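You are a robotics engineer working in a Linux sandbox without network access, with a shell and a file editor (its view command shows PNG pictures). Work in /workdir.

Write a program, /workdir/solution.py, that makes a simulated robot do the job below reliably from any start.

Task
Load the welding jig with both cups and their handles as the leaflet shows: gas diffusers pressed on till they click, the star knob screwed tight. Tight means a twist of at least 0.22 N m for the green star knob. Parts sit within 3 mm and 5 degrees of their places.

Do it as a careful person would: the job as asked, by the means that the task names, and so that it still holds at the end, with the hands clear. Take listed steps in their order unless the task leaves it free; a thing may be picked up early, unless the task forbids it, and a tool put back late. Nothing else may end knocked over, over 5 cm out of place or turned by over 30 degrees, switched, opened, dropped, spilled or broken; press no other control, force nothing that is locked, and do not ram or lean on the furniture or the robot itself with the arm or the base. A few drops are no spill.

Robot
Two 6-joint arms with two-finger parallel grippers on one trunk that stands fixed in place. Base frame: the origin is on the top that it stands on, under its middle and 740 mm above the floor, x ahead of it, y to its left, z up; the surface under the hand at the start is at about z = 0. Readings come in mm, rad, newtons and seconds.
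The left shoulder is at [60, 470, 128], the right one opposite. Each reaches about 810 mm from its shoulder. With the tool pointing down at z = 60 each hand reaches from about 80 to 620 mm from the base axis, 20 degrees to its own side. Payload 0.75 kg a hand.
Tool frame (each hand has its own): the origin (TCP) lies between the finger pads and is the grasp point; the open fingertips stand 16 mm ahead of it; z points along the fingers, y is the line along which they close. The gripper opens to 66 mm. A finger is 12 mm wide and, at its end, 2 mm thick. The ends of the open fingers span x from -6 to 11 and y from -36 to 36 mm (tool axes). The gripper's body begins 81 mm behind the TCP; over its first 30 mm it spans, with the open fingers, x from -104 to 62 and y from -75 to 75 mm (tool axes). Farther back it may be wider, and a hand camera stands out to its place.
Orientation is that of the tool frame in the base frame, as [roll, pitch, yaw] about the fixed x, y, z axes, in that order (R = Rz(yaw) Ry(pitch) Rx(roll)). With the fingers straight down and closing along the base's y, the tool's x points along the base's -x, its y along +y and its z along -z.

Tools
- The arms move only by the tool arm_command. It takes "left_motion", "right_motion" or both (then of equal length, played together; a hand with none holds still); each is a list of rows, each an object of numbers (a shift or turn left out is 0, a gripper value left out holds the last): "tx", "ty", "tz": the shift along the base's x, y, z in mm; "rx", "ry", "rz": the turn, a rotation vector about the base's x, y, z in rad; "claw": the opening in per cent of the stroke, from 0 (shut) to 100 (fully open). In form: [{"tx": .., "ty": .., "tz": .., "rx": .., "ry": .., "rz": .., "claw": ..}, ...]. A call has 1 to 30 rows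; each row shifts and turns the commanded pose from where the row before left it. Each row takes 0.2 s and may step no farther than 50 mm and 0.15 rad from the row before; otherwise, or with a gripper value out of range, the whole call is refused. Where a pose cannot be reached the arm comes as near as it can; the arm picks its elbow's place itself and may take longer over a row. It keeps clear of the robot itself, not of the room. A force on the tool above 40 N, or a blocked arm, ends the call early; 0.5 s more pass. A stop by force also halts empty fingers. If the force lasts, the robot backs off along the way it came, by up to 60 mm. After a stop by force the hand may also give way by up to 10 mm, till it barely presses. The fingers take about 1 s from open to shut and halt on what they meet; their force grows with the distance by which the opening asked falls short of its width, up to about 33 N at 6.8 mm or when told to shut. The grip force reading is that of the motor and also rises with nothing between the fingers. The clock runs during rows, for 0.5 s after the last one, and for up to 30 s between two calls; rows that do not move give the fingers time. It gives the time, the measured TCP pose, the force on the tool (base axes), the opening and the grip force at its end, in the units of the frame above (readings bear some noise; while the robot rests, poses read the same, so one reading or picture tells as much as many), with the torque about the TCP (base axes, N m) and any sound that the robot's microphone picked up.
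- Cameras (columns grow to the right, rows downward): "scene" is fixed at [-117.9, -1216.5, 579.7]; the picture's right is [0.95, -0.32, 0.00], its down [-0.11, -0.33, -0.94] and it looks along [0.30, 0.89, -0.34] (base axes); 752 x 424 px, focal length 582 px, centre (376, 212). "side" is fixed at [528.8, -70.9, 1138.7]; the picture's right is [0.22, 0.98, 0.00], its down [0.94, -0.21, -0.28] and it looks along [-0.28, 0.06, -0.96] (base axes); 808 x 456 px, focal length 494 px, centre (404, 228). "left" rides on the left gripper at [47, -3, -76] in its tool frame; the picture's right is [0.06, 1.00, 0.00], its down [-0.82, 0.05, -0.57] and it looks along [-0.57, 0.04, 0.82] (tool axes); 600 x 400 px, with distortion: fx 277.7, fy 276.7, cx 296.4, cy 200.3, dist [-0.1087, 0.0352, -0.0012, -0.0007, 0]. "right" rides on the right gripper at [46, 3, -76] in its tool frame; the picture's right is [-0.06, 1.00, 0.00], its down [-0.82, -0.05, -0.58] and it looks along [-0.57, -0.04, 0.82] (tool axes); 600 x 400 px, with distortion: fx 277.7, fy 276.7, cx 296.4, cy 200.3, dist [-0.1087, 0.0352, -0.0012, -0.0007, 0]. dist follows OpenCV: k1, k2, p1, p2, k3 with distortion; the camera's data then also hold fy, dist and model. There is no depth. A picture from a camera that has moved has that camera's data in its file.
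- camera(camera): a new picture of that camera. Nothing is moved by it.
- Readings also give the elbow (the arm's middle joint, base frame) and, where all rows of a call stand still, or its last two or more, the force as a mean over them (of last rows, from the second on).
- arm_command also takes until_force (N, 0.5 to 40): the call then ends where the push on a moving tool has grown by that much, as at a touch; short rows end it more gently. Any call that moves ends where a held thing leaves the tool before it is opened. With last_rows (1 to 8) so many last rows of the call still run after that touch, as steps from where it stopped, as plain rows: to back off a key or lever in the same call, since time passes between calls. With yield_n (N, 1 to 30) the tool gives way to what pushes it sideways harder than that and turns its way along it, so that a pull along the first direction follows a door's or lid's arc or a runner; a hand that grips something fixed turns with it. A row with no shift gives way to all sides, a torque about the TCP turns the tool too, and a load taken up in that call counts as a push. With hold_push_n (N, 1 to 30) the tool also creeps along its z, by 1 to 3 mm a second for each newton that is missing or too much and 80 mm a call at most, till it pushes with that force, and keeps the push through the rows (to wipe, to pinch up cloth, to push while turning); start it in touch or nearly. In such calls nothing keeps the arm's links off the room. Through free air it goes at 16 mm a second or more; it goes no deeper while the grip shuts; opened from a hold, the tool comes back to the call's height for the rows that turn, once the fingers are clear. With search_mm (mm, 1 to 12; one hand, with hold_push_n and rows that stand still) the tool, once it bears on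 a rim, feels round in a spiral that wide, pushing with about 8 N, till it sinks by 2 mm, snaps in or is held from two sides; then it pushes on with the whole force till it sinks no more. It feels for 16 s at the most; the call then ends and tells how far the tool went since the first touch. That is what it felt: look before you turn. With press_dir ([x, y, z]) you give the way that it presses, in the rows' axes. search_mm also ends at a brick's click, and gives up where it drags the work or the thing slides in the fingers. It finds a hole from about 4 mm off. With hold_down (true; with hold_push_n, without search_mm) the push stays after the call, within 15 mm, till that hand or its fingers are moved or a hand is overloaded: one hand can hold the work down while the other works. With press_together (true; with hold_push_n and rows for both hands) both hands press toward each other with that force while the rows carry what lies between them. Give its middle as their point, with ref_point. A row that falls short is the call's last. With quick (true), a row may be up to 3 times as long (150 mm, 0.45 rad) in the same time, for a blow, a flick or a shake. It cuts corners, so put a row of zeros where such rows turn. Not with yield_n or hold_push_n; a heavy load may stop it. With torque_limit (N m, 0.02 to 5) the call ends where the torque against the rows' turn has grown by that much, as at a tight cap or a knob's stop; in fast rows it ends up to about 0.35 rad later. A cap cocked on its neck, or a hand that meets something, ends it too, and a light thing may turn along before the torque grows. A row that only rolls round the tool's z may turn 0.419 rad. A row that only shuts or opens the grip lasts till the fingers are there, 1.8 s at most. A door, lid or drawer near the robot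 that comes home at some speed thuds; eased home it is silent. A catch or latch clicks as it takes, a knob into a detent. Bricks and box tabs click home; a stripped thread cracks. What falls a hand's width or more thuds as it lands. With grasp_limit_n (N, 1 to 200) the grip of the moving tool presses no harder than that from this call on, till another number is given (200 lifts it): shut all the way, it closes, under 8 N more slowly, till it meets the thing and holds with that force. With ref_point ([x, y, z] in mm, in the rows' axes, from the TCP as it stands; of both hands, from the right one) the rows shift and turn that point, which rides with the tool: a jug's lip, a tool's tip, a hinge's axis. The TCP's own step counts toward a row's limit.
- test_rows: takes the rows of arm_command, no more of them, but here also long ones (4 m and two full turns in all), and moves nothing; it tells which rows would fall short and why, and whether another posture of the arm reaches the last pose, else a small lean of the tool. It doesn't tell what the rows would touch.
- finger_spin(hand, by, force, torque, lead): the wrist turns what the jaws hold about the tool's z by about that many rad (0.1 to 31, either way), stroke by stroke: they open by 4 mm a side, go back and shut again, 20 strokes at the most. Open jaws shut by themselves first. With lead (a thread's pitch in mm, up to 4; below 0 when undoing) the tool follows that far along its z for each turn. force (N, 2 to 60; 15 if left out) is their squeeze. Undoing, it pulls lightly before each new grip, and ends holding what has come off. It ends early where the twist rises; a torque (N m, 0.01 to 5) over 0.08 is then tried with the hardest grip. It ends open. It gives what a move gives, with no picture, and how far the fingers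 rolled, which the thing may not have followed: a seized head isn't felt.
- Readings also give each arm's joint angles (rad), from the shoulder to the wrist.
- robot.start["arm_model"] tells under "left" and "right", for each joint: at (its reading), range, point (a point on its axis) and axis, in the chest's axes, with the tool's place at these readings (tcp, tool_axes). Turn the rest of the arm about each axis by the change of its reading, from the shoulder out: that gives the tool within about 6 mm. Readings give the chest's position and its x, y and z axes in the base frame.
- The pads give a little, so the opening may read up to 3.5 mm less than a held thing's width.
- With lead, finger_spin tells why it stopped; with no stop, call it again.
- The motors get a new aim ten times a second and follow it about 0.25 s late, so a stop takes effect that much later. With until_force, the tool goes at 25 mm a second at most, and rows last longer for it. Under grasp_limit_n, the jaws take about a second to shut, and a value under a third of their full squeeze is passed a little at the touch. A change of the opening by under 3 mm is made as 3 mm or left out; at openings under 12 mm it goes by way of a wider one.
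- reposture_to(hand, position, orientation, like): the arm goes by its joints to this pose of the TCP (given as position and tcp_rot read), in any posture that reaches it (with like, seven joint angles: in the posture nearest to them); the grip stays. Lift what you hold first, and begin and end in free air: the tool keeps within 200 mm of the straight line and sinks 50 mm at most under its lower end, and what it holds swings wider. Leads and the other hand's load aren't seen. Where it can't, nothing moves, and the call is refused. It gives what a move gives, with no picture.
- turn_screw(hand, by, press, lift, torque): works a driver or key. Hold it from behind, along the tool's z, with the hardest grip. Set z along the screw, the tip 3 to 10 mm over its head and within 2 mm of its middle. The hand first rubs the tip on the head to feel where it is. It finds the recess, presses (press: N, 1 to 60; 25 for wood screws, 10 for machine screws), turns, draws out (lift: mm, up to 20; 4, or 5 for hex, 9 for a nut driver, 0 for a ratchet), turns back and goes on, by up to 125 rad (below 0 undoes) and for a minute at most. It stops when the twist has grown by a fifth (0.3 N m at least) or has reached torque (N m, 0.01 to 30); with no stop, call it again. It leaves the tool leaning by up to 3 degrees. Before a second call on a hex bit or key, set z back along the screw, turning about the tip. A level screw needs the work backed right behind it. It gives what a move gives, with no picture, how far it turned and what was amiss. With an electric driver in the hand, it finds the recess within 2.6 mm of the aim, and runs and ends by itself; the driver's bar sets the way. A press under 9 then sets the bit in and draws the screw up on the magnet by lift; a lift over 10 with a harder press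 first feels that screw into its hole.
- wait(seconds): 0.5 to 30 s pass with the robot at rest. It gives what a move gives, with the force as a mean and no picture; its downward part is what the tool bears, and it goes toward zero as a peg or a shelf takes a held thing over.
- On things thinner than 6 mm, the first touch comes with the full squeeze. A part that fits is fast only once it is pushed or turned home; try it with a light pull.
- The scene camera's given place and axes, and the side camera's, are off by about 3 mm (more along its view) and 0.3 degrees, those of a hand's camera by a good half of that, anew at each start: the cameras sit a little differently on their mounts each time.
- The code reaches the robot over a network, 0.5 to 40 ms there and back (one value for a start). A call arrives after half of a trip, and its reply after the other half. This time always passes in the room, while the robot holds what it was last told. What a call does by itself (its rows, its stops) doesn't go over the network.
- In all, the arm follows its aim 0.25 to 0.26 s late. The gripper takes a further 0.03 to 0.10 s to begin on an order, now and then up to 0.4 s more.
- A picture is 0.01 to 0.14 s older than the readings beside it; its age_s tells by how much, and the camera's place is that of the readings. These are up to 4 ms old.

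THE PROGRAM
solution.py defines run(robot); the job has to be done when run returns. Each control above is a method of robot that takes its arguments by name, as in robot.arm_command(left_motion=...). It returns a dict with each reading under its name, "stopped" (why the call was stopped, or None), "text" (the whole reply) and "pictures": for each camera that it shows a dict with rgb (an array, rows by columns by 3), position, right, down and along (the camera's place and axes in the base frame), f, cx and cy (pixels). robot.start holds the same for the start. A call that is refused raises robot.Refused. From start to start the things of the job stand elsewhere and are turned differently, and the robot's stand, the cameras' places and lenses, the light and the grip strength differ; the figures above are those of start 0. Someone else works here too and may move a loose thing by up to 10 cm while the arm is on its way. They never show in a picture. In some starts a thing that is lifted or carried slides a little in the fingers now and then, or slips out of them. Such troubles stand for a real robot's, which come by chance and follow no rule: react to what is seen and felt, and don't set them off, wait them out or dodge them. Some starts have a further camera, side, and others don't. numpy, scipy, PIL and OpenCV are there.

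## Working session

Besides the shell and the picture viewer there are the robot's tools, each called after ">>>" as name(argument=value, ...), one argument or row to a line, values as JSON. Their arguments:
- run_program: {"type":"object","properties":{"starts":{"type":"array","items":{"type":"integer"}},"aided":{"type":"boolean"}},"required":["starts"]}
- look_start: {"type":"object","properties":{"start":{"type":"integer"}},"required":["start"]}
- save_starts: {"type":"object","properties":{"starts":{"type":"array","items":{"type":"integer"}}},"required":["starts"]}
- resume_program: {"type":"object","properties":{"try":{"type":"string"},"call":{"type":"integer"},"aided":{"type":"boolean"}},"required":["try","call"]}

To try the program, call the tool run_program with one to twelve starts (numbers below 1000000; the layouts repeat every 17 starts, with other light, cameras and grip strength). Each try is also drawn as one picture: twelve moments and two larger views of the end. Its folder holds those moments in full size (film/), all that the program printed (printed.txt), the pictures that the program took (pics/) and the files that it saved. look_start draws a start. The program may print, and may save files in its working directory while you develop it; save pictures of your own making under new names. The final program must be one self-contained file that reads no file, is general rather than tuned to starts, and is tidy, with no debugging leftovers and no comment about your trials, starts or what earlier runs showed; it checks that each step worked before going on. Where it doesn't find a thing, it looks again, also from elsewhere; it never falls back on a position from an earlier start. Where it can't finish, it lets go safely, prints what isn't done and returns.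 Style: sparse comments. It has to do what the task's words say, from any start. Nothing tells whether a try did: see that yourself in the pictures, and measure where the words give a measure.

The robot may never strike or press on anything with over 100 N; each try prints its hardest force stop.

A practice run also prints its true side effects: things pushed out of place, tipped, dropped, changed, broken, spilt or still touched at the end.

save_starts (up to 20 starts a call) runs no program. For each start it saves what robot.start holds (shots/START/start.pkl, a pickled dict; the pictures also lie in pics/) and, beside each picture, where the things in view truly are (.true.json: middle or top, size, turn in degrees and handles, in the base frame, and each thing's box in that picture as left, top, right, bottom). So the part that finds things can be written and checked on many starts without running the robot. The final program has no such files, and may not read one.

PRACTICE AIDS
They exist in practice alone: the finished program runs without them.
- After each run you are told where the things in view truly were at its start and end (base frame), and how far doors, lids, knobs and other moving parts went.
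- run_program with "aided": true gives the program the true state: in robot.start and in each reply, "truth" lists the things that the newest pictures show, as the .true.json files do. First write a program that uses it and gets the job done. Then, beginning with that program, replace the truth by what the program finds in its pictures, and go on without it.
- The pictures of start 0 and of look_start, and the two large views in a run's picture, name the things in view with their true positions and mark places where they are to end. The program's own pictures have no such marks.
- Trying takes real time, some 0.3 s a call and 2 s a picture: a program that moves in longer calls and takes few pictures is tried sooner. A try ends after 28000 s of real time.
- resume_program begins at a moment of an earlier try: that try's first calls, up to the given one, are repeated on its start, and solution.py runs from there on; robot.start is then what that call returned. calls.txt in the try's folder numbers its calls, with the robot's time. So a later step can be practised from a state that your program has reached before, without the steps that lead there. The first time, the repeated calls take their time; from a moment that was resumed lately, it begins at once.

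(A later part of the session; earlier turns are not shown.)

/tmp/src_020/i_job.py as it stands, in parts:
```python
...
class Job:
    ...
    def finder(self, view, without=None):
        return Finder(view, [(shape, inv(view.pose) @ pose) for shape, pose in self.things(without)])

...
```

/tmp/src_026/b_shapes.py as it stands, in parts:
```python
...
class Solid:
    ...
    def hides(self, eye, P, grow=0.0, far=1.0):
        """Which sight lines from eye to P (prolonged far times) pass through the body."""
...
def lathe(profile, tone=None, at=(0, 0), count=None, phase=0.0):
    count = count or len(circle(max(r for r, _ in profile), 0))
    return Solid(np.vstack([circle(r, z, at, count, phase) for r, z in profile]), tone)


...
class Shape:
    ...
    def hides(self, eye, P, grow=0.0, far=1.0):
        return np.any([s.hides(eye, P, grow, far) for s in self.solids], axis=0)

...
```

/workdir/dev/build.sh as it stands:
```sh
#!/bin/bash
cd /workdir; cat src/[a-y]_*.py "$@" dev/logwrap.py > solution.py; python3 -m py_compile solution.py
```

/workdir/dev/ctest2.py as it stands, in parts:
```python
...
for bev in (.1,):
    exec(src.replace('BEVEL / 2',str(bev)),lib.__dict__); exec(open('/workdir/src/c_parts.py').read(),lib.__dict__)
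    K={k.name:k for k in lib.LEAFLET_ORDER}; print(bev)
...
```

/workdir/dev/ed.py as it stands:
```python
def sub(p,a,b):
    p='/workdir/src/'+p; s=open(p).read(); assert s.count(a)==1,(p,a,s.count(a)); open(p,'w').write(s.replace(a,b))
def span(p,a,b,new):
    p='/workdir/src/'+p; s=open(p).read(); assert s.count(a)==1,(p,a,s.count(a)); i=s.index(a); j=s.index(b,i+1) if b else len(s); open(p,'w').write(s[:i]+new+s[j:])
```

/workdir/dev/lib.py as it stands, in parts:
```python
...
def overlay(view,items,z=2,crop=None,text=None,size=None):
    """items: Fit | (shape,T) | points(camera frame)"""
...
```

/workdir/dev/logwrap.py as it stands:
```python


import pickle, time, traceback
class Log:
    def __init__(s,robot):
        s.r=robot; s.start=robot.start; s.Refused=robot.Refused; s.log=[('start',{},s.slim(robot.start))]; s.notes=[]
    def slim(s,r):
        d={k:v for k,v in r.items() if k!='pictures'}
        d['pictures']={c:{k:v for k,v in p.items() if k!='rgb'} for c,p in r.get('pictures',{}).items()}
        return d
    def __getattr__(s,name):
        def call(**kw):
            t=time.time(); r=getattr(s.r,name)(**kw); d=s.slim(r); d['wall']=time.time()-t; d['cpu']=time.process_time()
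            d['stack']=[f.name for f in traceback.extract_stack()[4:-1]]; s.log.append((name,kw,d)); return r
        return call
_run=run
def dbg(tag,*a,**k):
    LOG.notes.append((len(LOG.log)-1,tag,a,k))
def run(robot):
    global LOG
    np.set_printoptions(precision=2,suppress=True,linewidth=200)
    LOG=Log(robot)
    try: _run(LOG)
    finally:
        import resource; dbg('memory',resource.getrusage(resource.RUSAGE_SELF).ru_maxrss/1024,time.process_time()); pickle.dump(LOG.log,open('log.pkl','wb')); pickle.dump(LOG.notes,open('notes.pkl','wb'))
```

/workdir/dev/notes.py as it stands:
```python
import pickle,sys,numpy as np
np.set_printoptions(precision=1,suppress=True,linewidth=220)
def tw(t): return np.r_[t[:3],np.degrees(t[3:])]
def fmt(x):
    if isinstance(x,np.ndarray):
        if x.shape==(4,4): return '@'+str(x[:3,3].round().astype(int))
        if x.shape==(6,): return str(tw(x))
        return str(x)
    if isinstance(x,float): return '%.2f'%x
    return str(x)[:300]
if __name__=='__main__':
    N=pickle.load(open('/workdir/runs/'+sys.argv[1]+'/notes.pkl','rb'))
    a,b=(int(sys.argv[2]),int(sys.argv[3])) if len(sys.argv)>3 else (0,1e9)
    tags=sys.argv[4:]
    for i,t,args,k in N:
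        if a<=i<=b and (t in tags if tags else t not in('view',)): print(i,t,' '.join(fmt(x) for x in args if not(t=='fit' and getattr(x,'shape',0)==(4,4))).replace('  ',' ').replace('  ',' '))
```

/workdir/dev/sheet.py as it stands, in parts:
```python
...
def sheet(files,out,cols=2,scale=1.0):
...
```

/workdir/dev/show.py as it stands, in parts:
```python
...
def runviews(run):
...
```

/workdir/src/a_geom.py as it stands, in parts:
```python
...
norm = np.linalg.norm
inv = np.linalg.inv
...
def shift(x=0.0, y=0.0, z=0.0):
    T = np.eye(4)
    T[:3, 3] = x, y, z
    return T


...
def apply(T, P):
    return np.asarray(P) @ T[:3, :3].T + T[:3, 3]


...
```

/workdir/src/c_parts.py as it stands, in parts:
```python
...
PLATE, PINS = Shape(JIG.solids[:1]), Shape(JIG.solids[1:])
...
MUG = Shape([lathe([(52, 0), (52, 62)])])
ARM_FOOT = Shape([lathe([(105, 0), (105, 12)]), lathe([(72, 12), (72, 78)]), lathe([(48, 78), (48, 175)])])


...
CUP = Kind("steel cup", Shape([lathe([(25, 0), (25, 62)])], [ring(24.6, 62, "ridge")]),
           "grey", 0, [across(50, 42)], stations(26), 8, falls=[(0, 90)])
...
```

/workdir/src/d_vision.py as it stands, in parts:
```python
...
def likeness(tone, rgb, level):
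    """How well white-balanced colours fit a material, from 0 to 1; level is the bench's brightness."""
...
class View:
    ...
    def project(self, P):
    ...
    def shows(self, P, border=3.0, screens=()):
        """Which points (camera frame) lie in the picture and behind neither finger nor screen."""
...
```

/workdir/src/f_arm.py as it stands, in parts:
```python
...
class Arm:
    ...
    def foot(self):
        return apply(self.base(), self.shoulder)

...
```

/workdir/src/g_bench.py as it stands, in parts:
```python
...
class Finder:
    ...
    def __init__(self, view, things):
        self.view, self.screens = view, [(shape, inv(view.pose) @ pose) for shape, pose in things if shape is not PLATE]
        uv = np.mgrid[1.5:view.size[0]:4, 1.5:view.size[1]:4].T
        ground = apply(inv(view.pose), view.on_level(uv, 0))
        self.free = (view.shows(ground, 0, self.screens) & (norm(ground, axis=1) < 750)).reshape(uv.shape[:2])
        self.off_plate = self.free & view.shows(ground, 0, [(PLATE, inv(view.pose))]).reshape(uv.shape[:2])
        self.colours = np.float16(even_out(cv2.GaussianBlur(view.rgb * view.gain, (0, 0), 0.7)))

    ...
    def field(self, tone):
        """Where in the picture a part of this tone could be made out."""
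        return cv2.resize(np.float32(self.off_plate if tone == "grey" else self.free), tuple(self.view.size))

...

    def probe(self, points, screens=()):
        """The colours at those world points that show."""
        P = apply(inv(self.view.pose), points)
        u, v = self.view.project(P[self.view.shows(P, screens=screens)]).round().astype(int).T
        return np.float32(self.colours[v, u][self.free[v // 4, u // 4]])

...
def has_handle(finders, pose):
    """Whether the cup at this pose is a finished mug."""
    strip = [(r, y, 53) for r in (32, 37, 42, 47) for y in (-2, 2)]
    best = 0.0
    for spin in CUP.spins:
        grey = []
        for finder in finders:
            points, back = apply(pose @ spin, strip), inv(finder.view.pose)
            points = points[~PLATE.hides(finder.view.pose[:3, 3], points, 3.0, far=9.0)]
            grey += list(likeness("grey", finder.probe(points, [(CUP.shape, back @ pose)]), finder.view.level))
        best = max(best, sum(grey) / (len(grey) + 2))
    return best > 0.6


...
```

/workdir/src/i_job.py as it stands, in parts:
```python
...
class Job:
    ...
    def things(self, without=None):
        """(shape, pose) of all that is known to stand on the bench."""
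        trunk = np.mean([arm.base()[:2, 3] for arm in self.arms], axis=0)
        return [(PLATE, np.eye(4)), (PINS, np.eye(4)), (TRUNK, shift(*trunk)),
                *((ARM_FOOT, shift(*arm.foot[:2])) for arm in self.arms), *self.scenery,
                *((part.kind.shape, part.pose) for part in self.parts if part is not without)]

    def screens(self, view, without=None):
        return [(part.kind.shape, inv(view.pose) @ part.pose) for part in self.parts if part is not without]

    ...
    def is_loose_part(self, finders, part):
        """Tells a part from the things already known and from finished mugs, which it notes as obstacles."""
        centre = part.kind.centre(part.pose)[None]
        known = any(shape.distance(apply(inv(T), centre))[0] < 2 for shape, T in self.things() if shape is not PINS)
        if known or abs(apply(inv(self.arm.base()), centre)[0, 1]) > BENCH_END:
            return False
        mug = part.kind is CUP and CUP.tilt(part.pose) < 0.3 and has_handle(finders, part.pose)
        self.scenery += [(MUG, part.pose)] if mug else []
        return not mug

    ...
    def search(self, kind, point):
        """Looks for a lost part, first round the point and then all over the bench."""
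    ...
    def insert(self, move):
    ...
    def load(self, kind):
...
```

View /workdir/pics/s.png

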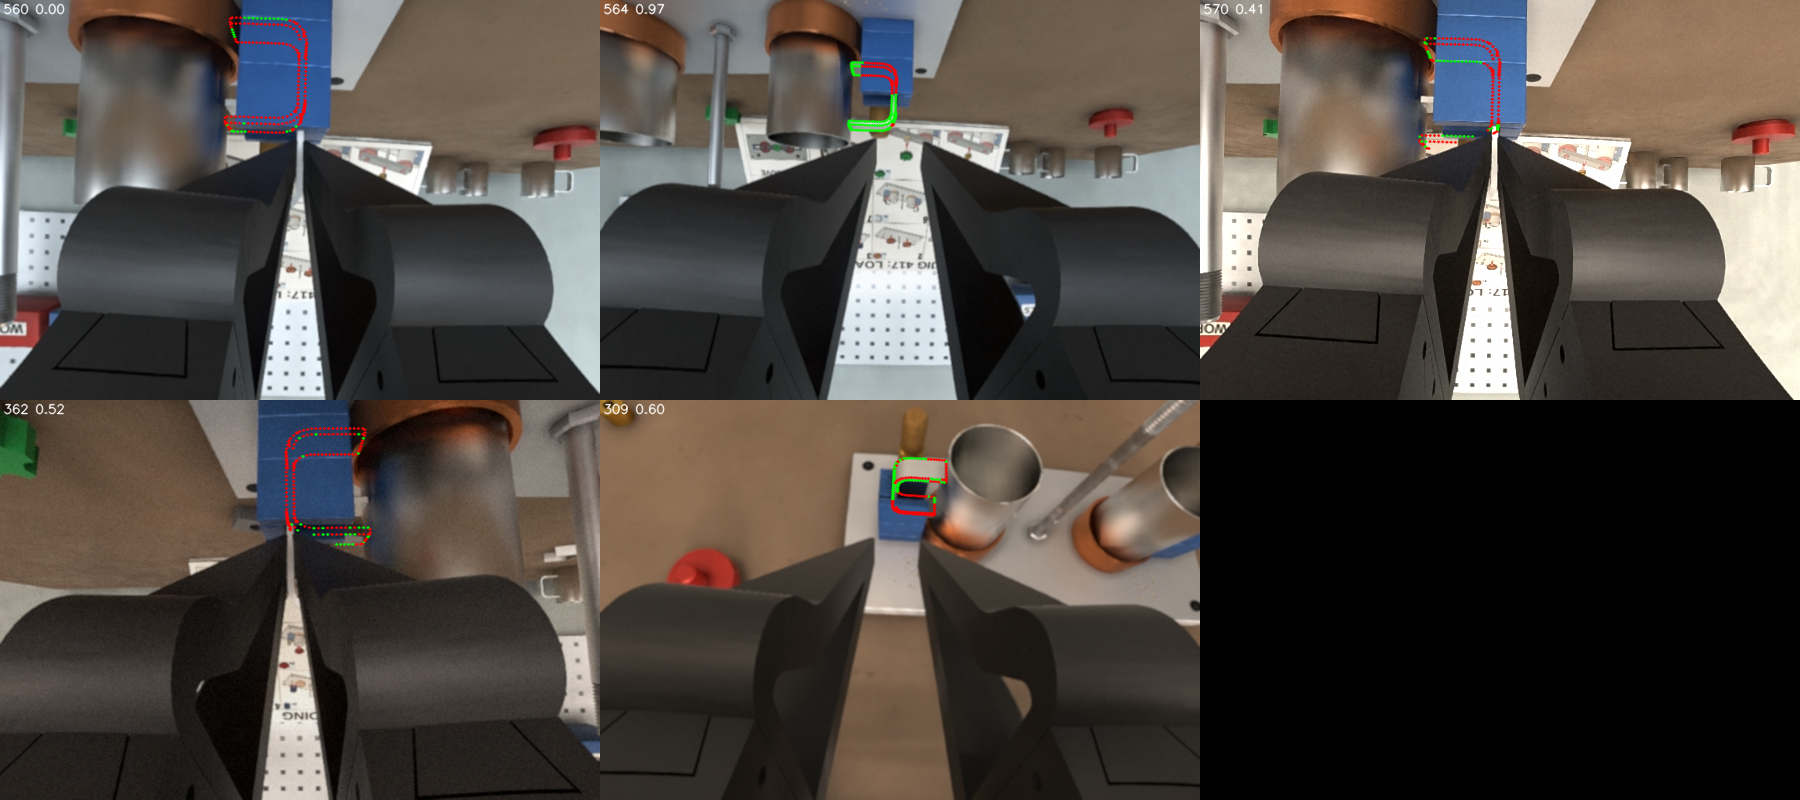

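>>> run_program(
  starts=[90,91,93,94,95,96,99,100],
)

```text
start 90: the program ran to its end; ended at 796 s after 534 calls; force stops 0; side effects: none; picture: runs/044_start90/film.png
truly, at the start (base frame, mm): copper nest middle [478.0, 283.0, 9.0], turned -141.0 degrees; blue handle block middle [411.0, -188.0, 23.0], turned 24.0 degrees; small steel cup middle [287.0, 222.0, 31.0], turned 171.0 degrees; small cup handle middle [295.0, 145.0, 6.0], turned 96.0 degrees; red pressure disc middle [81.0, 101.0, 16.0], turned 10.0 degrees; copper nest middle [342.0, -483.0, 9.0], turned -148.0 degrees; blue handle block middle [443.0, -100.0, 23.0], turned 147.0 degrees; small steel cup middle [317.0, -312.0, 31.0], turned -178.0 degrees; small cup handle middle [412.0, -402.0, 6.0], turned -92.0 degrees; red pressure disc middle [518.0, -472.0, 16.0], turned -46.0 degrees; grey clamp bar middle [384.0, -55.0, 6.0], turned -85.0 degrees; brass collar middle [261.0, 347.0, 6.0], turned 132.0 degrees; gas diffuser middle [363.0, 74.0, 27.0], turned 172.0 degrees; gas diffuser middle [419.0, -316.0, 27.0], turned -45.0 degrees; green star knob middle [418.0, 105.0, 12.0], turned -113.0 degrees; leaflet middle [617.0, -62.0, 133.0], turned -81.0 degrees
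truly, at the end (base frame, mm): copper nest middle [260.0, -40.0, 25.0], turned 55.0 degrees; blue handle block middle [260.0, -205.0, 39.0], turned -90.0 degrees; small steel cup middle [260.0, -39.0, 57.0], turned 126.0 degrees; small cup handle middle [260.0, -1.0, 60.0], turned 91.0 degrees; red pressure disc middle [260.0, -40.0, 98.0], turned -20.0 degrees; copper nest middle [260.0, -160.0, 25.0], turned 167.0 degrees; blue handle block middle [260.0, 6.0, 39.0], turned 90.0 degrees; small steel cup middle [260.0, -160.0, 57.0], turned -118.0 degrees; small cup handle middle [260.0, -198.0, 60.0], turned -91.0 degrees; red pressure disc middle [260.0, -160.0, 98.0], turned 14.0 degrees; grey clamp bar middle [259.0, -100.0, 104.0], turned -90.0 degrees; brass collar middle [260.0, -100.0, 116.0], turned 132.0 degrees; gas diffuser middle [303.0, 0.0, 48.0], turned -144.0 degrees; gas diffuser middle [303.0, -200.0, 48.0], turned -91.0 degrees; green star knob middle [260.0, -100.0, 134.0], turned 153.0 degrees; espresso mug middle [615.0, 473.0, 31.0], turned 110.0 degrees
the copper nest does not lie where it did
All parts are seated.
The star knob is tight.

start 91: the program ran to its end; ended at 793 s after 540 calls; force stops 0; side effects: none; picture: runs/044_start91/film.png
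truly, at the start (base frame, mm): copper nest middle [323.0, 148.0, 9.0], turned -46.0 degrees; blue handle block middle [183.0, 223.0, 23.0], turned 53.0 degrees; small steel cup middle [225.0, 444.0, 31.0], turned 36.0 degrees; small cup handle middle [447.0, 254.0, 6.0], turned 109.0 degrees; red pressure disc middle [463.0, 332.0, 16.0], turned 72.0 degrees; copper nest middle [440.0, -179.0, 9.0], turned -76.0 degrees; blue handle block middle [310.0, -533.0, 23.0], turned -35.0 degrees; small steel cup middle [126.0, -317.0, 31.0], turned 62.0 degrees; small cup handle middle [387.0, -308.0, 6.0], turned -122.0 degrees; red pressure disc middle [146.0, -209.0, 16.0], turned 94.0 degrees; grey clamp bar middle [390.0, -35.0, 6.0], turned 48.0 degrees; brass collar middle [311.0, 293.0, 6.0], turned -64.0 degrees; gas diffuser middle [421.0, 125.0, 27.0], turned -106.0 degrees; gas diffuser middle [439.0, -307.0, 27.0], turned -46.0 degrees; green star knob middle [307.0, -359.0, 12.0], turned -147.0 degrees; leaflet middle [620.0, -37.0, 133.0], turned -93.0 degrees
truly, at the end (base frame, mm): copper nest middle [260.0, 10.0, 25.0], turned 44.0 degrees; blue handle block middle [260.0, 56.0, 39.0], turned 90.0 degrees; small steel cup middle [260.0, 10.0, 57.0], turned -54.0 degrees; small cup handle middle [260.0, 49.0, 60.0], turned 92.0 degrees; red pressure disc middle [260.0, 9.0, 98.0], turned 26.0 degrees; copper nest middle [260.0, -110.0, 25.0], turned -150.0 degrees; blue handle block middle [260.0, -155.0, 39.0], turned -90.0 degrees; small steel cup middle [260.0, -109.0, 57.0], turned 94.0 degrees; small cup handle middle [260.0, -148.0, 60.0], turned -90.0 degrees; red pressure disc middle [260.0, -110.0, 98.0], turned 94.0 degrees; grey clamp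 bar middle [259.0, -51.0, 104.0], turned 90.0 degrees; brass collar middle [260.0, -50.0, 116.0], turned -62.0 degrees; gas diffuser middle [303.0, 50.0, 48.0], turned -47.0 degrees; gas diffuser middle [303.0, -150.0, 48.0], turned -75.0 degrees; green star knob middle [260.0, -50.0, 134.0], turned -152.0 degrees; espresso mug middle [615.0, 523.0, 31.0], turned 110.0 degrees
the copper nest does not lie where it did
All parts are seated.
The star knob is tight.

start 93: the program ran to its end; ended at 849 s after 559 calls; force stops 0; side effects: none; picture: runs/044_start93/film.png
truly, at the start (base frame, mm): copper nest middle [127.0, 217.0, 9.0], turned 57.0 degrees; blue handle block middle [361.0, 267.0, 23.0], turned -60.0 degrees; small steel cup middle [562.0, 345.0, 31.0], turned -37.0 degrees; small cup handle middle [423.0, 293.0, 6.0], turned 91.0 degrees; red pressure disc middle [346.0, 516.0, 16.0], turned 34.0 degrees; copper nest middle [150.0, -289.0, 9.0], turned 86.0 degrees; blue handle block middle [445.0, -44.0, 23.0], turned 178.0 degrees; small steel cup middle [168.0, -59.0, 31.0], turned 85.0 degrees; small cup handle middle [414.0, -131.0, 6.0], turned -72.0 degrees; red pressure disc middle [317.0, -403.0, 16.0], turned -40.0 degrees; grey clamp bar middle [448.0, 94.0, 6.0], turned -74.0 degrees; brass collar middle [477.0, 232.0, 6.0], turned -142.0 degrees; gas diffuser middle [386.0, 393.0, 27.0], turned -11.0 degrees; gas diffuser middle [503.0, -283.0, 27.0], turned 129.0 degrees; green star knob middle [315.0, -154.0, 12.0], turned -22.0 degrees; leaflet middle [626.0, 28.0, 133.0], turned -95.0 degrees
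truly, at the end (base frame, mm): copper nest middle [310.0, 110.0, 25.0], turned 177.0 degrees; blue handle block middle [310.0, 155.0, 39.0], turned 90.0 degrees; small steel cup middle [310.0, 110.0, 57.0], turned -114.0 degrees; small cup handle middle [310.0, -48.0, 60.0], turned -93.0 degrees; red pressure disc middle [311.0, 110.0, 98.0], turned -26.0 degrees; copper nest middle [310.0, -10.0, 25.0], turned -34.0 degrees; blue handle block middle [310.0, -56.0, 39.0], turned -91.0 degrees; small steel cup middle [311.0, -10.0, 57.0], turned 130.0 degrees; small cup handle middle [310.0, 148.0, 60.0], turned 92.0 degrees; red pressure disc middle [311.0, -10.0, 98.0], turned 5.0 degrees; grey clamp bar middle [310.0, 50.0, 104.0], turned -90.0 degrees; brass collar middle [310.0, 50.0, 116.0], turned -111.0 degrees; gas diffuser middle [353.0, 150.0, 48.0], turned 18.0 degrees; gas diffuser middle [353.0, -50.0, 48.0], turned 99.0 degrees; green star knob middle [310.0, 50.0, 134.0], turned -53.0 degrees
All parts are seated.
The star knob is tight.

start 94: the program ran to its end; ended at 830 s after 533 calls; force stops 0; side effects: none; picture: runs/044_start94/film.png
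truly, at the start (base frame, mm): copper nest middle [383.0, 147.0, 9.0], turned -51.0 degrees; blue handle block middle [501.0, 63.0, 23.0], turned -153.0 degrees; small steel cup middle [552.0, 235.0, 31.0], turned -158.0 degrees; small cup handle middle [306.0, 257.0, 6.0], turned 90.0 degrees; red pressure disc middle [495.0, 353.0, 16.0], turned -107.0 degrees; copper nest middle [546.0, -316.0, 9.0], turned -23.0 degrees; blue handle block middle [186.0, -261.0, 23.0], turned 114.0 degrees; small steel cup middle [342.0, -552.0, 31.0], turned 167.0 degrees; small cup handle middle [349.0, -316.0, 6.0], turned -110.0 degrees; red pressure disc middle [258.0, -466.0, 16.0], turned -40.0 degrees; grey clamp bar middle [455.0, -78.0, 6.0], turned 101.0 degrees; brass collar middle [303.0, 308.0, 6.0], turned 36.0 degrees; gas diffuser middle [334.0, 434.0, 27.0], turned -72.0 degrees; gas diffuser middle [347.0, -263.0, 27.0], turned -105.0 degrees; green star knob middle [563.0, -407.0, 12.0], turned -45.0 degrees; leaflet middle [653.0, -33.0, 133.0], turned -93.0 degrees
truly, at the end (base frame, mm): copper nest middle [310.0, 10.0, 25.0], turned 55.0 degrees; blue handle block middle [310.0, 55.0, 39.0], turned 90.0 degrees; small steel cup middle [310.0, 10.0, 57.0], turned 127.0 degrees; small cup handle middle [310.0, 48.0, 60.0], turned 92.0 degrees; red pressure disc middle [310.0, 10.0, 98.0], turned -152.0 degrees; copper nest middle [310.0, -110.0, 25.0], turned 63.0 degrees; blue handle block middle [310.0, -156.0, 39.0], turned -89.0 degrees; small steel cup middle [310.0, -110.0, 57.0], turned -88.0 degrees; small cup handle middle [310.0, -149.0, 60.0], turned -89.0 degrees; red pressure disc middle [310.0, -110.0, 98.0], turned 21.0 degrees;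 grey clamp bar middle [310.0, -49.0, 104.0], turned 90.0 degrees; brass collar middle [310.0, -50.0, 116.0], turned -22.0 degrees; gas diffuser middle [353.0, 50.0, 48.0], turned -57.0 degrees; gas diffuser middle [353.0, -150.0, 48.0], turned -150.0 degrees; green star knob middle [310.0, -50.0, 134.0], turned 105.0 degrees
the copper nest does not lie where it did
All parts are seated.
The star knob is tight.

start 95: the program ran to its end; ended at 789 s after 557 calls; force stops 0; side effects: none; picture: runs/044_start95/film.png
truly, at the start (base frame, mm): copper nest middle [133.0, 238.0, 9.0], turned -98.0 degrees; blue handle block middle [471.0, -150.0, 23.0], turned 124.0 degrees; small steel cup middle [185.0, 79.0, 31.0], turned -61.0 degrees; small cup handle middle [452.0, 162.0, 6.0], turned 78.0 degrees; red pressure disc middle [482.0, 16.0, 16.0], turned 83.0 degrees; copper nest middle [209.0, -499.0, 9.0], turned -144.0 degrees; blue handle block middle [357.0, -491.0, 23.0], turned 76.0 degrees; small steel cup middle [252.0, -371.0, 31.0], turned 100.0 degrees; small cup handle middle [355.0, -376.0, 6.0], turned -110.0 degrees; red pressure disc middle [129.0, -259.0, 16.0], turned -46.0 degrees; grey clamp bar middle [415.0, -75.0, 6.0], turned -84.0 degrees; brass collar middle [426.0, -280.0, 6.0], turned 63.0 degrees; gas diffuser middle [316.0, 125.0, 27.0], turned 61.0 degrees; gas diffuser middle [327.0, -308.0, 27.0], turned 20.0 degrees; green star knob middle [426.0, -480.0, 12.0], turned 173.0 degrees; leaflet middle [653.0, -69.0, 133.0], turned -93.0 degrees
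truly, at the end (base frame, mm): copper nest middle [310.0, -40.0, 25.0], turned 112.0 degrees; blue handle block middle [310.0, 6.0, 39.0], turned 90.0 degrees; small steel cup middle [310.0, -40.0, 57.0], turned 103.0 degrees; small cup handle middle [310.0, -198.0, 60.0], turned -92.0 degrees; red pressure disc middle [310.0, -40.0, 98.0], turned 69.0 degrees; copper nest middle [310.0, -160.0, 25.0], turned -174.0 degrees; blue handle block middle [310.0, -205.0, 39.0], turned -90.0 degrees; small steel cup middle [310.0, -159.0, 57.0], turned 161.0 degrees; small cup handle middle [310.0, -2.0, 60.0], turned 91.0 degrees; red pressure disc middle [310.0, -159.0, 98.0], turned -76.0 degrees; grey clamp bar middle [310.0, -100.0, 104.0], turned -90.0 degrees; brass collar middle [310.0, -100.0, 116.0], turned 33.0 degrees; gas diffuser middle [353.0, 0.0, 48.0], turned 120.0 degrees; gas diffuser middle [353.0, -200.0, 48.0], turned -25.0 degrees; green star knob middle [310.0, -100.0, 134.0], turned 159.0 degrees
All parts are seated.
The star knob is tight.

start 96: the program ran to its end; ended at 779 s after 619 calls; force stops 0; side effects: none; picture: runs/044_start96/film.png
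truly, at the start (base frame, mm): copper nest middle [197.0, 379.0, 9.0], turned 58.0 degrees; blue handle block middle [430.0, 62.0, 23.0], turned -119.0 degrees; small steel cup middle [170.0, 121.0, 31.0], turned 62.0 degrees; small cup handle middle [329.0, 223.0, 6.0], turned 77.0 degrees; red pressure disc middle [274.0, 111.0, 16.0], turned -40.0 degrees; copper nest middle [425.0, -223.0, 9.0], turned 99.0 degrees; blue handle block middle [337.0, -307.0, 23.0], turned -19.0 degrees; small steel cup middle [201.0, -473.0, 31.0], turned 53.0 degrees; small cup handle middle [246.0, -372.0, 6.0], turned -76.0 degrees; red pressure disc middle [507.0, -343.0, 16.0], turned 0.0 degrees; grey clamp bar middle [399.0, -55.0, 6.0], turned -125.0 degrees; brass collar middle [360.0, 50.0, 6.0], turned -32.0 degrees; gas diffuser middle [355.0, 140.0, 27.0], turned 48.0 degrees; gas diffuser middle [234.0, -548.0, 27.0], turned -122.0 degrees; green star knob middle [391.0, -455.0, 12.0], turned -178.0 degrees; leaflet middle [591.0, -78.0, 133.0], turned -91.0 degrees
truly, at the end (base frame, mm): copper nest middle [260.0, -40.0, 25.0], turned 147.0 degrees; blue handle block middle [260.0, 6.0, 39.0], turned 90.0 degrees; small steel cup middle [260.0, -39.0, 57.0], turned 47.0 degrees; small cup handle middle [259.0, -1.0, 60.0], turned 90.0 degrees; red pressure disc middle [260.0, -39.0, 98.0], turned -55.0 degrees; copper nest middle [260.0, -160.0, 25.0], turned -6.0 degrees; blue handle block middle [260.0, -205.0, 39.0], turned -90.0 degrees; small steel cup middle [260.0, -160.0, 57.0], turned 143.0 degrees; small cup handle middle [260.0, -198.0, 60.0], turned -92.0 degrees; red pressure disc middle [260.0, -159.0, 98.0], turned 149.0 degrees; grey clamp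 bar middle [260.0, -99.0, 104.0], turned -90.0 degrees; brass collar middle [260.0, -99.0, 116.0], turned 28.0 degrees; gas diffuser middle [303.0, 0.0, 48.0], turned -72.0 degrees; gas diffuser middle [303.0, -200.0, 48.0], turned -107.0 degrees; green star knob middle [260.0, -100.0, 134.0], turned -170.0 degrees; espresso mug middle [615.0, 473.0, 31.0], turned 110.0 degrees
All parts are seated.
The star knob is tight.

start 99: the program ran to its end; ended at 860 s after 707 calls; force stops 0; side effects: none; picture: runs/044_start99/film.png
truly, at the start (base frame, mm): copper nest middle [201.0, 298.0, 9.0], turned -13.0 degrees; blue handle block middle [307.0, 446.0, 23.0], turned -67.0 degrees; small steel cup middle [403.0, 341.0, 31.0], turned -99.0 degrees; small cup handle middle [307.0, 348.0, 6.0], turned 59.0 degrees; red pressure disc middle [226.0, 398.0, 16.0], turned -146.0 degrees; copper nest middle [146.0, -179.0, 9.0], turned -171.0 degrees; blue handle block middle [105.0, -353.0, 23.0], turned 92.0 degrees; small steel cup middle [403.0, -228.0, 31.0], turned 20.0 degrees; small cup handle middle [270.0, -290.0, 6.0], turned -99.0 degrees; red pressure disc middle [254.0, -198.0, 16.0], turned -43.0 degrees; grey clamp bar middle [360.0, 120.0, 6.0], turned -100.0 degrees; brass collar middle [97.0, 116.0, 6.0], turned 30.0 degrees; gas diffuser middle [210.0, 466.0, 27.0], turned -78.0 degrees; gas diffuser middle [450.0, -378.0, 27.0], turned -65.0 degrees; green star knob middle [352.0, -89.0, 12.0], turned 160.0 degrees; espresso mug middle [573.0, 407.0, 31.0], turned -75.0 degrees
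truly, at the end (base frame, mm): copper nest middle [210.0, 110.0, 25.0], turned 77.0 degrees; blue handle block middle [210.0, 155.0, 39.0], turned 89.0 degrees; small steel cup middle [209.0, 110.0, 57.0], turned -173.0 degrees; small cup handle middle [210.0, 148.0, 60.0], turned 91.0 degrees; red pressure disc middle [210.0, 109.0, 98.0], turned 169.0 degrees; copper nest middle [210.0, -10.0, 25.0], turned 69.0 degrees; blue handle block middle [210.0, -55.0, 39.0], turned -90.0 degrees; small steel cup middle [210.0, -9.0, 57.0], turned 80.0 degrees; small cup handle middle [210.0, -48.0, 60.0], turned -87.0 degrees; red pressure disc middle [210.0, -10.0, 98.0], turned -28.0 degrees; grey clamp bar middle [210.0, 49.0, 104.0], turned -90.0 degrees; brass collar middle [210.0, 50.0, 116.0], turned 90.0 degrees; gas diffuser middle [253.0, 150.0, 48.0], turned -63.0 degrees; gas diffuser middle [253.0, -50.0, 48.0], turned -94.0 degrees; green star knob middle [210.0, 50.0, 134.0], turned 47.0 degrees; espresso mug middle [573.0, 407.0, 31.0], turned -75.0 degrees
All parts are seated.
The star knob is tight.

start 100: the program ran to its end; ended at 835 s after 595 calls; force stops 0; side effects: none; picture: runs/044_start100/film.png
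truly, at the start (base frame, mm): copper nest middle [533.0, 388.0, 9.0], turned -44.0 degrees; blue handle block middle [330.0, 323.0, 23.0], turned -122.0 degrees; small steel cup middle [212.0, 574.0, 31.0], turned 117.0 degrees; small cup handle middle [389.0, 317.0, 6.0], turned 65.0 degrees; red pressure disc middle [79.0, 277.0, 16.0], turned 167.0 degrees; copper nest middle [108.0, -257.0, 9.0], turned -106.0 degrees; blue handle block middle [217.0, -277.0, 23.0], turned -169.0 degrees; small steel cup middle [96.0, -127.0, 31.0], turned 81.0 degrees; small cup handle middle [354.0, -179.0, 6.0], turned -106.0 degrees; red pressure disc middle [520.0, -307.0, 16.0], turned 133.0 degrees; grey clamp bar middle [364.0, -64.0, 6.0], turned -97.0 degrees; brass collar middle [365.0, 78.0, 6.0], turned -38.0 degrees; gas diffuser middle [170.0, 361.0, 27.0], turned 109.0 degrees; gas diffuser middle [173.0, -57.0, 27.0], turned -46.0 degrees; green star knob middle [491.0, -210.0, 12.0], turned 12.0 degrees; leaflet middle [574.0, 75.0, 133.0], turned -90.0 degrees
truly, at the end (base frame, mm): copper nest middle [260.0, 160.0, 25.0], turned -11.0 degrees; blue handle block middle [260.0, 206.0, 39.0], turned 90.0 degrees; small steel cup middle [260.0, 160.0, 57.0], turned -3.0 degrees; small cup handle middle [260.0, 199.0, 60.0], turned 92.0 degrees; red pressure disc middle [260.0, 160.0, 98.0], turned 177.0 degrees; copper nest middle [260.0, 40.0, 25.0], turned 37.0 degrees; blue handle block middle [260.0, -6.0, 39.0], turned -90.0 degrees; small steel cup middle [260.0, 40.0, 57.0], turned 80.0 degrees; small cup handle middle [259.0, 2.0, 60.0], turned -89.0 degrees; red pressure disc middle [260.0, 40.0, 98.0], turned -167.0 degrees; grey clamp bar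 middle [260.0, 100.0, 104.0], turned -90.0 degrees; brass collar middle [260.0, 100.0, 116.0], turned -9.0 degrees; gas diffuser middle [303.0, 200.0, 48.0], turned 168.0 degrees; gas diffuser middle [303.0, 0.0, 48.0], turned -106.0 degrees; green star knob middle [260.0, 100.0, 134.0], turned -7.0 degrees; espresso mug middle [623.0, 457.0, 31.0], turned -75.0 degrees
the right arm stopped: stopped in row 9 (right hand): the held thing left the tool; the commanded pose is now the measured one
All parts are seated.
The star knob is tight.
```

```bash
cd /workdir/dev; export OMP_NUM_THREADS=1; cat > near.py <<'EOF'
import pickle,glob,re,sys,numpy as np
for r in sorted(r for a in sys.argv[1:] for r in glob.glob('/workdir/runs/'+a+'*')):
    L=pickle.load(open(r+'/log.pkl','rb')); N=pickle.load(open(r+'/notes.pkl','rb')); out=[]
    for i,(n,kw,x) in enumerate(L):
        if n=='arm_command' and 'out of reach' in x['text']: out.append('%d %s short %s'%(i,x['stack'][4],re.search(r'short by ([\d.]+)',x['text'])[1]))
    sinks=0
    for i,t,a,_ in N:
        if t=='move':
            name=a[0].split()[-1]; sinks=0
            if a[2]>9: out.append('%d %s cost %.1f'%(i,name,a[2]))
        if t=='sink':
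            sinks+=1
            if sinks==4: out.append('%d %s wiggles'%(i,name))
        if t=='jig' and a[2]>300 and a[1]<0.75: out.append('%d jig %.2f'%(i,a[1]))
        if t=='check' and a[1]<0.6: out.append('%d check %s %.2f'%(i,name,a[1]))
        if t=='share' and a[1]*a[2]<0.35: out.append('%d share %s %.2f'%(i,name,a[1]*a[2]))
        if t=='hover' and 0.3<a[1]<0.65: out.append('%d hover %s %.2f'%(i,name,a[1]))
        if t=='press' and a[0]>=28: out.append('%d press %d'%(i,a[0]))
    print(r[14:],'tw %.2f'%[a[1] if t=='twist' else a[2] for i,t,a,_ in N if t in('twist','stroke')][-1] if any(t=='stroke' for _,t,_,_ in N) else '','surveys',sum(t=='survey' for _,t,_,_ in N)//24,'mem %.0f'%N[-1][2][0],'; '.join(out))
EOF
python3 near.py 041 043 044
```

```text
041_start73 tw 0.44 surveys 1 mem 220 143 block wiggles
041_start74 tw 0.44 surveys 1 mem 220 
041_start75 tw 0.48 surveys 1 mem 220 531 bar cost 11.3
041_start76 tw 0.50 surveys 1 mem 220 515 grip short 0.0
041_start77 tw 0.42 surveys 1 mem 220 334 jig 0.71
041_start78 tw 0.44 surveys 1 mem 219 188 block wiggles
041_start83 tw 0.42 surveys 1 mem 221 361 jig 0.74; 361 check handle 0.58
041_start87  surveys 1 mem 219 353 pick short 4.0; 260 block wiggles; 348 block cost 9.5
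043_start103 tw 0.49 surveys 1 mem 220 34 jig 0.71; 330 jig 0.69
043_start104 tw 0.43 surveys 1 mem 222 356 block cost 10.2; 556 jig 0.68; 560 jig 0.73
043_start87 tw 0.45 surveys 1 mem 216 253 block wiggles; 361 block cost 10.2
043_start88 tw 0.44 surveys 1 mem 220 185 diffuser wiggles; 309 check handle 0.58
043_start89 tw 0.47 surveys 1 mem 221 
043_start92 tw 0.51 surveys 1 mem 223 163 block wiggles; 511 bar cost 11.3
043_start97 tw 0.43 surveys 1 mem 219 
043_start98 tw 0.47 surveys 1 mem 219 252 diffuser wiggles; 449 bar cost 12.8
044_start100 tw 0.47 surveys 1 mem 223 249 diffuser wiggles
044_start90 tw 0.43 surveys 1 mem 221 
044_start91 tw 0.44 surveys 1 mem 220 160 block wiggles
044_start93 tw 0.44 surveys 1 mem 220 189 block wiggles
044_start94 tw 0.46 surveys 1 mem 219 178 jig 0.66
044_start95 tw 0.43 surveys 1 mem 219 297 jig 0.66
044_start96 tw 0.45 surveys 1 mem 217 247 block wiggles; 438 hover handle 0.63; 532 jig 0.72
044_start99 tw 0.44 surveys 2 mem 281 473 jig 0.74
```

```bash
cd /workdir/dev; export OMP_NUM_THREADS=1; python3 notes.py 044_start99 0 200 seen | cut -c1-90 | head -50; python3 notes.py 044_start91 150 166 over sink down check;  python3 notes.py 044_start96 238 255 over sink down check
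```

```text
75 seen copper nest 1.36 @[ -64 -229 0]
75 seen copper nest 1.24 @[-11 249 0]
75 seen blue handle block 1.28 @[ 97 396 0]
75 seen blue handle block 0.56 @[158 716 0]
75 seen blue handle block 0.34 @[-105 -405 0]
75 seen gas diffuser 1.86 @[ 240 -428 0]
75 seen gas diffuser 1.00 @[ 0 416 0]
75 seen steel cup 1.81 @[193 293 0]
75 seen steel cup 1.10 @[ 192 -278 0]
75 seen steel cup 0.91 @[354 372 0]
75 seen steel cup 0.88 @[359 558 0]
75 seen steel cup 0.82 @[398 461 0]
75 seen steel cup 0.36 @[ 475 -552 0]
75 seen steel cup 0.32 @[474 462 0]
75 seen cup handle 1.13 @[ 97 298 0]
75 seen cup handle 0.87 @[ 60 -340 0]
75 seen cup handle 0.39 @[431 472 0]
75 seen cup handle 0.30 @[366 606 0]
75 seen red pressure disc 2.11 @[ 44 -249 0]
75 seen red pressure disc 1.40 @[ 16 349 0]
75 seen grey clamp bar 1.93 @[150 71 0]
75 seen grey clamp bar 0.44 @[532 375 0]
75 seen brass collar 1.96 @[-112 65 0]
75 seen brass collar 0.46 @[ 240 -426 0]
75 seen brass collar 0.44 @[ 2 418 0]
75 seen green star knob 2.31 @[ 142 -139 0]
125 seen blue handle block 0.82 @[-106 -403 0]
125 seen blue handle block 0.56 @[158 716 0]
151 over [ 0.3 0.3 11.1 -0.2 -0.2 0. ]
152 sink 3.00 [ 2. 1.2 7.9 0.4 -0.3 0.2]
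153 sink 3.00 [ 2.1 1.4 8. 0.4 -0.3 0.1]
154 sink 3.00 [ 1.9 1.2 8. 0.3 -0.4 -0.1]
159 over [-0.6 0.1 11.3 0.1 0.2 -0. ]
160 sink 3.00 [-0.6 -0.7 2.5 0.1 0. -0.1]
161 sink -1.50 [ 0.1 -0.3 -0. 0.1 0. 0.2]
162 down [ 0. -0.2 -0.1 -0. 0. 0.2]
165 check blue handle block 0.99 [ 0.2 -0.1 -0.2 0.1 -0. 0.6]
238 over [-0.2 0.7 10.8 -0.1 -0. -0.1]
239 sink 3.00 [ 0.4 0. 6.6 -0.1 -0.2 -0. ]
240 sink 3.00 [ 0.6 -0.1 6.7 -0. -0.1 0.2]
241 sink 3.00 [ 0.8 -0.2 6.8 -0.2 -0.2 0.2]
246 over [-0.1 -0.4 11.4 0. 0. -0. ]
247 sink 3.00 [-0. 0.5 2.3 0.3 0. -0. ]
248 sink -1.50 [ 0.4 -0.1 0.1 0. -0.1 0.1]
249 down [ 0.3 -0.1 -0. 0.2 -0.1 0. ]
252 check blue handle block 0.96 [ 0.4 -0.2 -0.7 -0.1 0.5 0.2]
```

```bash
cd /workdir/dev; export OMP_NUM_THREADS=1; python3 notes.py 040_start82 0 200 seen | grep block | cut -c1-90; cat > /tmp/v.py <<'EOF'
import sys; sys.path.insert(0,'/workdir/dev')
from show import *
idx,get,L,N=runviews('044_start99'); ims=[]
P=np.array([[-106,-403,22.]])
for i in [j for j,t,a,k in N if t=='survey']:
    v=get(i); c=apply(inv(v.pose),P); u=v.project(c)[0]
    if v.name=='right' and c[0,2]>0 and (u>-20).all() and (u<v.size+20).all() and not v.screens[0][0].hides(inv(v.screens[0][1])[:3,3],apply(inv(v.screens[0][1]),c))[0]:
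        ims.append(overlay(v,[c],crop=(u[0]-60,u[1]-60,u[0]+60,u[1]+60),size=240,text='%d d%.0f'%(i,norm(c))))
sheet(ims,'/workdir/pics/s.png',5)
EOF
python3 /tmp/v.py
```

```text
75 seen blue handle block 1.31 @[ 98 396 0]
75 seen blue handle block 0.57 @[-105 -403 0]
75 seen blue handle block 0.52 @[158 712 0]
125 seen blue handle block 0.95 @[-106 -403 0]
125 seen blue handle block 0.52 @[158 712 0]
```

View /workdir/pics/s.png

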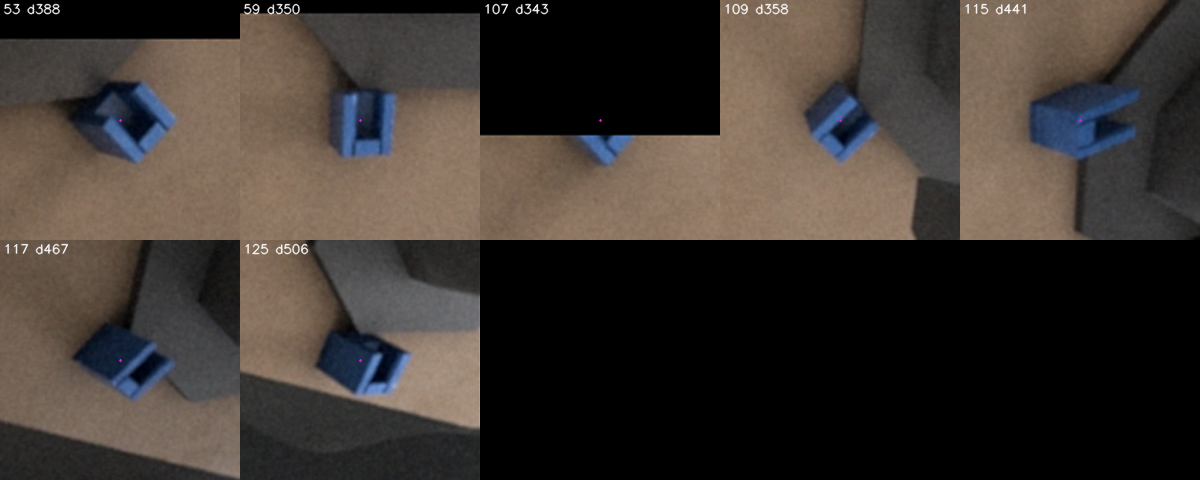

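```bash
cd /workdir/dev; export OMP_NUM_THREADS=1; cat > /tmp/e1.py <<'EOF'
import sys; sys.path.insert(0,'/workdir/dev')
from ed import *
sub('c_parts.py','''ARM_FOOT = Shape([lathe([(105, 0), (105, 12)]), lathe([(72, 12), (72, 78)]), lathe([(48, 78), (48, 175)])])
''','''FOOT_PLATE = Shape([lathe([(105, 0), (105, 12)])])
ARM_FOOT = Shape([lathe([(72, 12), (72, 78)]), lathe([(48, 78), (48, 175)])])
''')
sub('i_job.py','''                *((ARM_FOOT, shift(*arm.foot[:2])) for arm in self.arms), *self.scenery,
                *((part''','''                *((shape, shift(*arm.foot[:2])) for arm in self.arms for shape in (FOOT_PLATE, ARM_FOOT)),
                *self.scenery, *((part''')
sub('g_bench.py','''        self.view, self.screens = view, [(shape, inv(view.pose) @ pose) for shape, pose in things if shape is not PLATE]
''','''        self.view, self.screens, plates = view, [], []
        for shape, pose in things:
            (plates if shape in (PLATE, FOOT_PLATE) else self.screens).append((shape, inv(view.pose) @ pose))
''')
sub('g_bench.py','view.shows(ground, 0, [(PLATE, inv(view.pose))])','view.shows(ground, 0, plates)')
EOF
python3 /tmp/e1.py; cat surveytest.py | head -30; python3 surveytest.py 044_start99 040_start82 043_start104 044_start96 2>&1 | cut -c1-330
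```

```text
from show import *
import plantest
from plantest import make
from plantest2 import JIGS
import lib
def dbg(*a,**k): pass
lib.dbg=dbg
for run in sys.argv[1:]:
    idx,get,L,N=runviews(run); n=int(run.split('start')[1])%17; job=make(n,JIGS[n]); truth=job.parts; job.parts=[]
    views=[get(i) for i,t,a,_ in N if t=='survey'][:int(os.environ.get("NV",24))]
    job.scenery.append((LEAFLET,spot_leaflet(views)))
    finders=[Finder(v,job.things()) for v in views]; out=[]
    for kind in (LEAFLET_ORDER if not os.environ.get("K") else [eval(os.environ["K"])]):
        o=kind.name.split()[-1][:4]+':'
        for p in gather(finders,kind,kind.stands):
            ok=any(t.kind is kind and norm(gap(t.pose,p.pose)[:2])<20 for t in truth)
            if kind is CUP and has_handle(finders,p.pose): o+=' M%.2f'%p.quality+'!'*ok+'(%d,%d)'%tuple(p.pose[:2,3]+JIGS[n]); job.scenery.append((MUG,p.pose))
            elif not job.is_loose_part(finders,p): o+=' V!'*ok
            else:
                o+=(' %.2f' if ok else ' (%.2f)')%p.quality
                if ok: job.parts.append(p)
        out.append(o)
    print(run,' '.join(out))
044_start99 nest: 1.36 1.24 bloc: 1.28 0.68 diff: 1.86 1.00 cup: 1.81 1.10 M0.91(562,421) M0.88(567,608) M0.82(605,511) M0.36(682,-501) M0.32(682,511) hand: 1.13 0.87 disc: 2.11 1.40 bar: 1.93 (0.44) coll: 1.96 knob: 2.31
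040_start82 nest: 1.45 1.07 bloc: 1.31 0.64 diff: 1.57 0.96 cup: 1.91 1.24 M0.99(567,421) M0.94(567,608) M0.73(606,508) M0.45(683,-504) M0.31(324,115) hand: 1.14 0.99 (0.33) (0.32) disc: 2.12 1.24 bar: V! (0.46) coll: 2.01 knob: 2.25
043_start104 nest: 1.72 0.98 bloc: 2.30 0.93 diff: 1.85 1.39 cup: 1.47 1.09 M0.95(567,373) M0.85(566,560) M0.43(406,-638) (0.37) M0.34(685,-506) M0.33(316,-691) hand: 1.37 1.12 (0.39) (0.33) disc: 1.96 1.63 bar: 1.41 (0.36) coll: 1.64 knob: 2.46
044_start96 nest: 1.53 1.20 bloc: 2.31 1.83 diff: 1.32 1.05 (0.30) cup: 1.85 M1.21!(198,-471) M1.02(619,273) M0.62(656,361) M0.61(615,462) M0.52(289,-741) M0.41(608,247) (0.34) hand: 1.01 0.95 (0.33) disc: 2.22 2.03 bar: 1.91 (0.30) coll: 2.13 (0.34) knob: 2.23
```

```bash
cd /workdir/dev; export OMP_NUM_THREADS=1; cat > /tmp/e1.py <<'EOF'
import sys; sys.path.insert(0,'/workdir/dev')
from ed import *
sub('g_bench.py','''    def probe(self, points, screens=()):
        """The colours at those world points that show."""''','''    def probe(self, points, tone="any", screens=()):
        """The colours at those world points where something of this tone could be made out."""''')
sub('g_bench.py','[self.free[v // 4, u // 4]]','[self.field(tone)[v, u] > 0.99]')
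sub('g_bench.py','''            points, back = apply(pose @ spin, strip), inv(finder.view.pose)
            points = points[~PLATE.hides(finder.view.pose[:3, 3], points, 3.0, far=9.0)]
            grey += list(likeness("grey", finder.probe(points, [(CUP.shape, back @ pose)]), finder.view.level))
''','''            colours = finder.probe(apply(pose @ spin, strip), "grey", [(CUP.shape, inv(finder.view.pose) @ pose)])
            grey += list(likeness("grey", colours, finder.view.level))
''')
sub('i_job.py','[(MUG, part.pose)] if mug else []','[(MUG, part.pose)] if mug and part.quality > 0.5 else []')
EOF
python3 /tmp/e1.py; sed -i "s/; job.scenery.append((MUG,p.pose))/; job.scenery+=[(MUG,p.pose)]*int(p.quality>.6)/; s/+'(%d,%d)'%tuple(p.pose\[:2,3\]+JIGS\[n\])//" surveytest.py; time python3 surveytest.py $(ls ../runs | grep -E '^04[34]') 2>&1 | cut -c5-330
```

```text
Still running in the background as job /tmp/bash_jobs.1000/e377b5369dc6 (pid 14024).
```

```bash
cat /tmp/bash_jobs.1000/e377b5369dc6/stdout | sed -E 's/ \(0\.[34][0-9]\)//g; s/ M0\.[34][0-9]( |$)/\1/g'
```

```text
start103 nest: 2.00 0.91 bloc: 2.43 1.75 diff: 1.62 1.57 cup: 1.60 1.45 M1.07 M0.62 M0.42 M0.38 hand: 1.58 1.12 disc: 2.05 1.94 bar: 1.23 coll: 1.85 knob: 1.20
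start104 nest: 1.72 0.98 bloc: 2.30 0.94 diff: 1.85 1.39 cup: 1.47 1.09 M0.95 M0.85 M0.34 hand: 1.37 1.12 disc: 1.96 1.63 bar: 1.41 coll: 1.64 knob: 2.46
start87 nest: 1.70 0.91 bloc: 2.14 0.96 diff: 1.82 1.50 cup: 1.80 1.36 M1.17 M1.08 M0.67 M0.41 hand: 1.19 1.13 disc: 2.13 1.47 bar: 1.38 coll: 1.59 knob: 2.43
start88 nest: 1.80 1.71 bloc: 1.40 1.25 diff: 1.99 1.46 cup: 1.83 1.22 M0.90 M0.65 hand: 1.33 1.03 disc: 1.86 1.57 bar: 1.35 coll: 1.85 knob: 2.00
start89 nest: 1.88 1.37 bloc: 2.19 1.64 diff: 1.92 1.67 cup: 1.51 1.40 M1.09 M0.93 M0.53 M0.39 hand: 1.17 1.01 disc: 2.53 2.33 bar: 2.44 coll: 1.78 knob: 1.17
start92 nest: 1.66 1.28 bloc: 1.74 1.50 diff: 1.81 1.45 (0.50) cup: 1.76 M1.23 M0.94 0.83 M0.55 hand: 1.36 1.26 disc: 2.51 1.62 bar: 2.36 coll: 1.94 knob: 1.83
start97 nest: 1.90 1.64 bloc: 1.75 1.34 diff: 1.87 1.71 cup: M1.23 1.07 1.04 M0.92 M0.75 hand: 1.38 1.14 disc: 1.77 1.45 bar: 2.03 coll: 1.79 knob: 1.90
start98 nest: 1.88 1.49 bloc: 1.97 1.07 diff: 1.19 1.10 cup: 1.58 1.45 M1.21 M0.92 M0.87 hand: 1.08 0.73 disc: 2.38 1.39 bar: 2.16 coll: 2.45 knob: 1.99
start100 nest: 1.68 1.15 bloc: 1.63 1.48 diff: 1.64 1.01 cup: 1.25 0.92 M0.82 M0.76 M0.66 hand: 1.11 0.87 disc: 2.47 1.20 bar: 2.24 coll: 2.21 knob: 2.43
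start90 nest: 1.84 1.33 bloc: 2.25 1.73 diff: 2.20 1.63 (0.76) cup: 1.89 1.58 M1.36 M0.99 M0.76 M0.40 hand: 1.10 0.73 disc: 2.08 1.61 bar: 1.83 coll: 1.88 knob: 2.65
start91 nest: 1.77 1.73 bloc: 1.38 1.28 diff: 2.06 1.61 (0.52) cup: M1.24 1.22 1.21 M1.12 M0.73 hand: 1.45 1.14 disc: 2.11 1.93 bar: 1.98 coll: 1.84 knob: 2.11
start93 nest: 1.62 1.40 bloc: 2.35 2.13 diff: 2.22 1.84 cup: 1.89 1.39 M0.90 M0.88 M0.50 hand: 1.28 1.21 disc: 1.85 1.30 bar: 2.10 coll: 2.29 knob: 1.83
start94 nest: 2.28 1.98 bloc: 2.16 0.85 diff: 1.98 1.59 cup: 1.87 1.29 M1.23 M0.95 M0.33 hand: 1.29 1.19 (0.53) disc: 2.08 1.44 bar: 2.14 coll: 1.78 knob: 1.81
start95 nest: 1.73 1.04 bloc: 1.83 1.27 diff: 1.74 1.60 (0.59) cup: 1.80 1.29 M1.26 M0.63 M0.61 M0.56 M0.33 hand: 1.56 1.24 (0.51) disc: 3.05 1.51 bar: 1.94 coll: 2.11 knob: 1.81
start96 nest: 1.53 1.20 bloc: 2.31 1.83 diff: 1.32 1.05 cup: 1.85 1.21 M1.02 M0.62 M0.61 M0.52 hand: 1.01 0.95 disc: 2.22 2.03 bar: 1.91 coll: 2.13 knob: 2.23
start99 nest: 1.36 1.24 bloc: 1.28 0.68 diff: 1.86 1.00 cup: 1.81 1.10 M0.91 M0.88 M0.82 M0.32 hand: 1.13 0.87 disc: 2.11 1.40 bar: 1.93 coll: 1.96 knob: 2.31
```

```bash
cd /workdir; dev/build.sh; python3 -c "import ast;ast.parse(open('solution.py').read())"
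```

```text
(no output)
```

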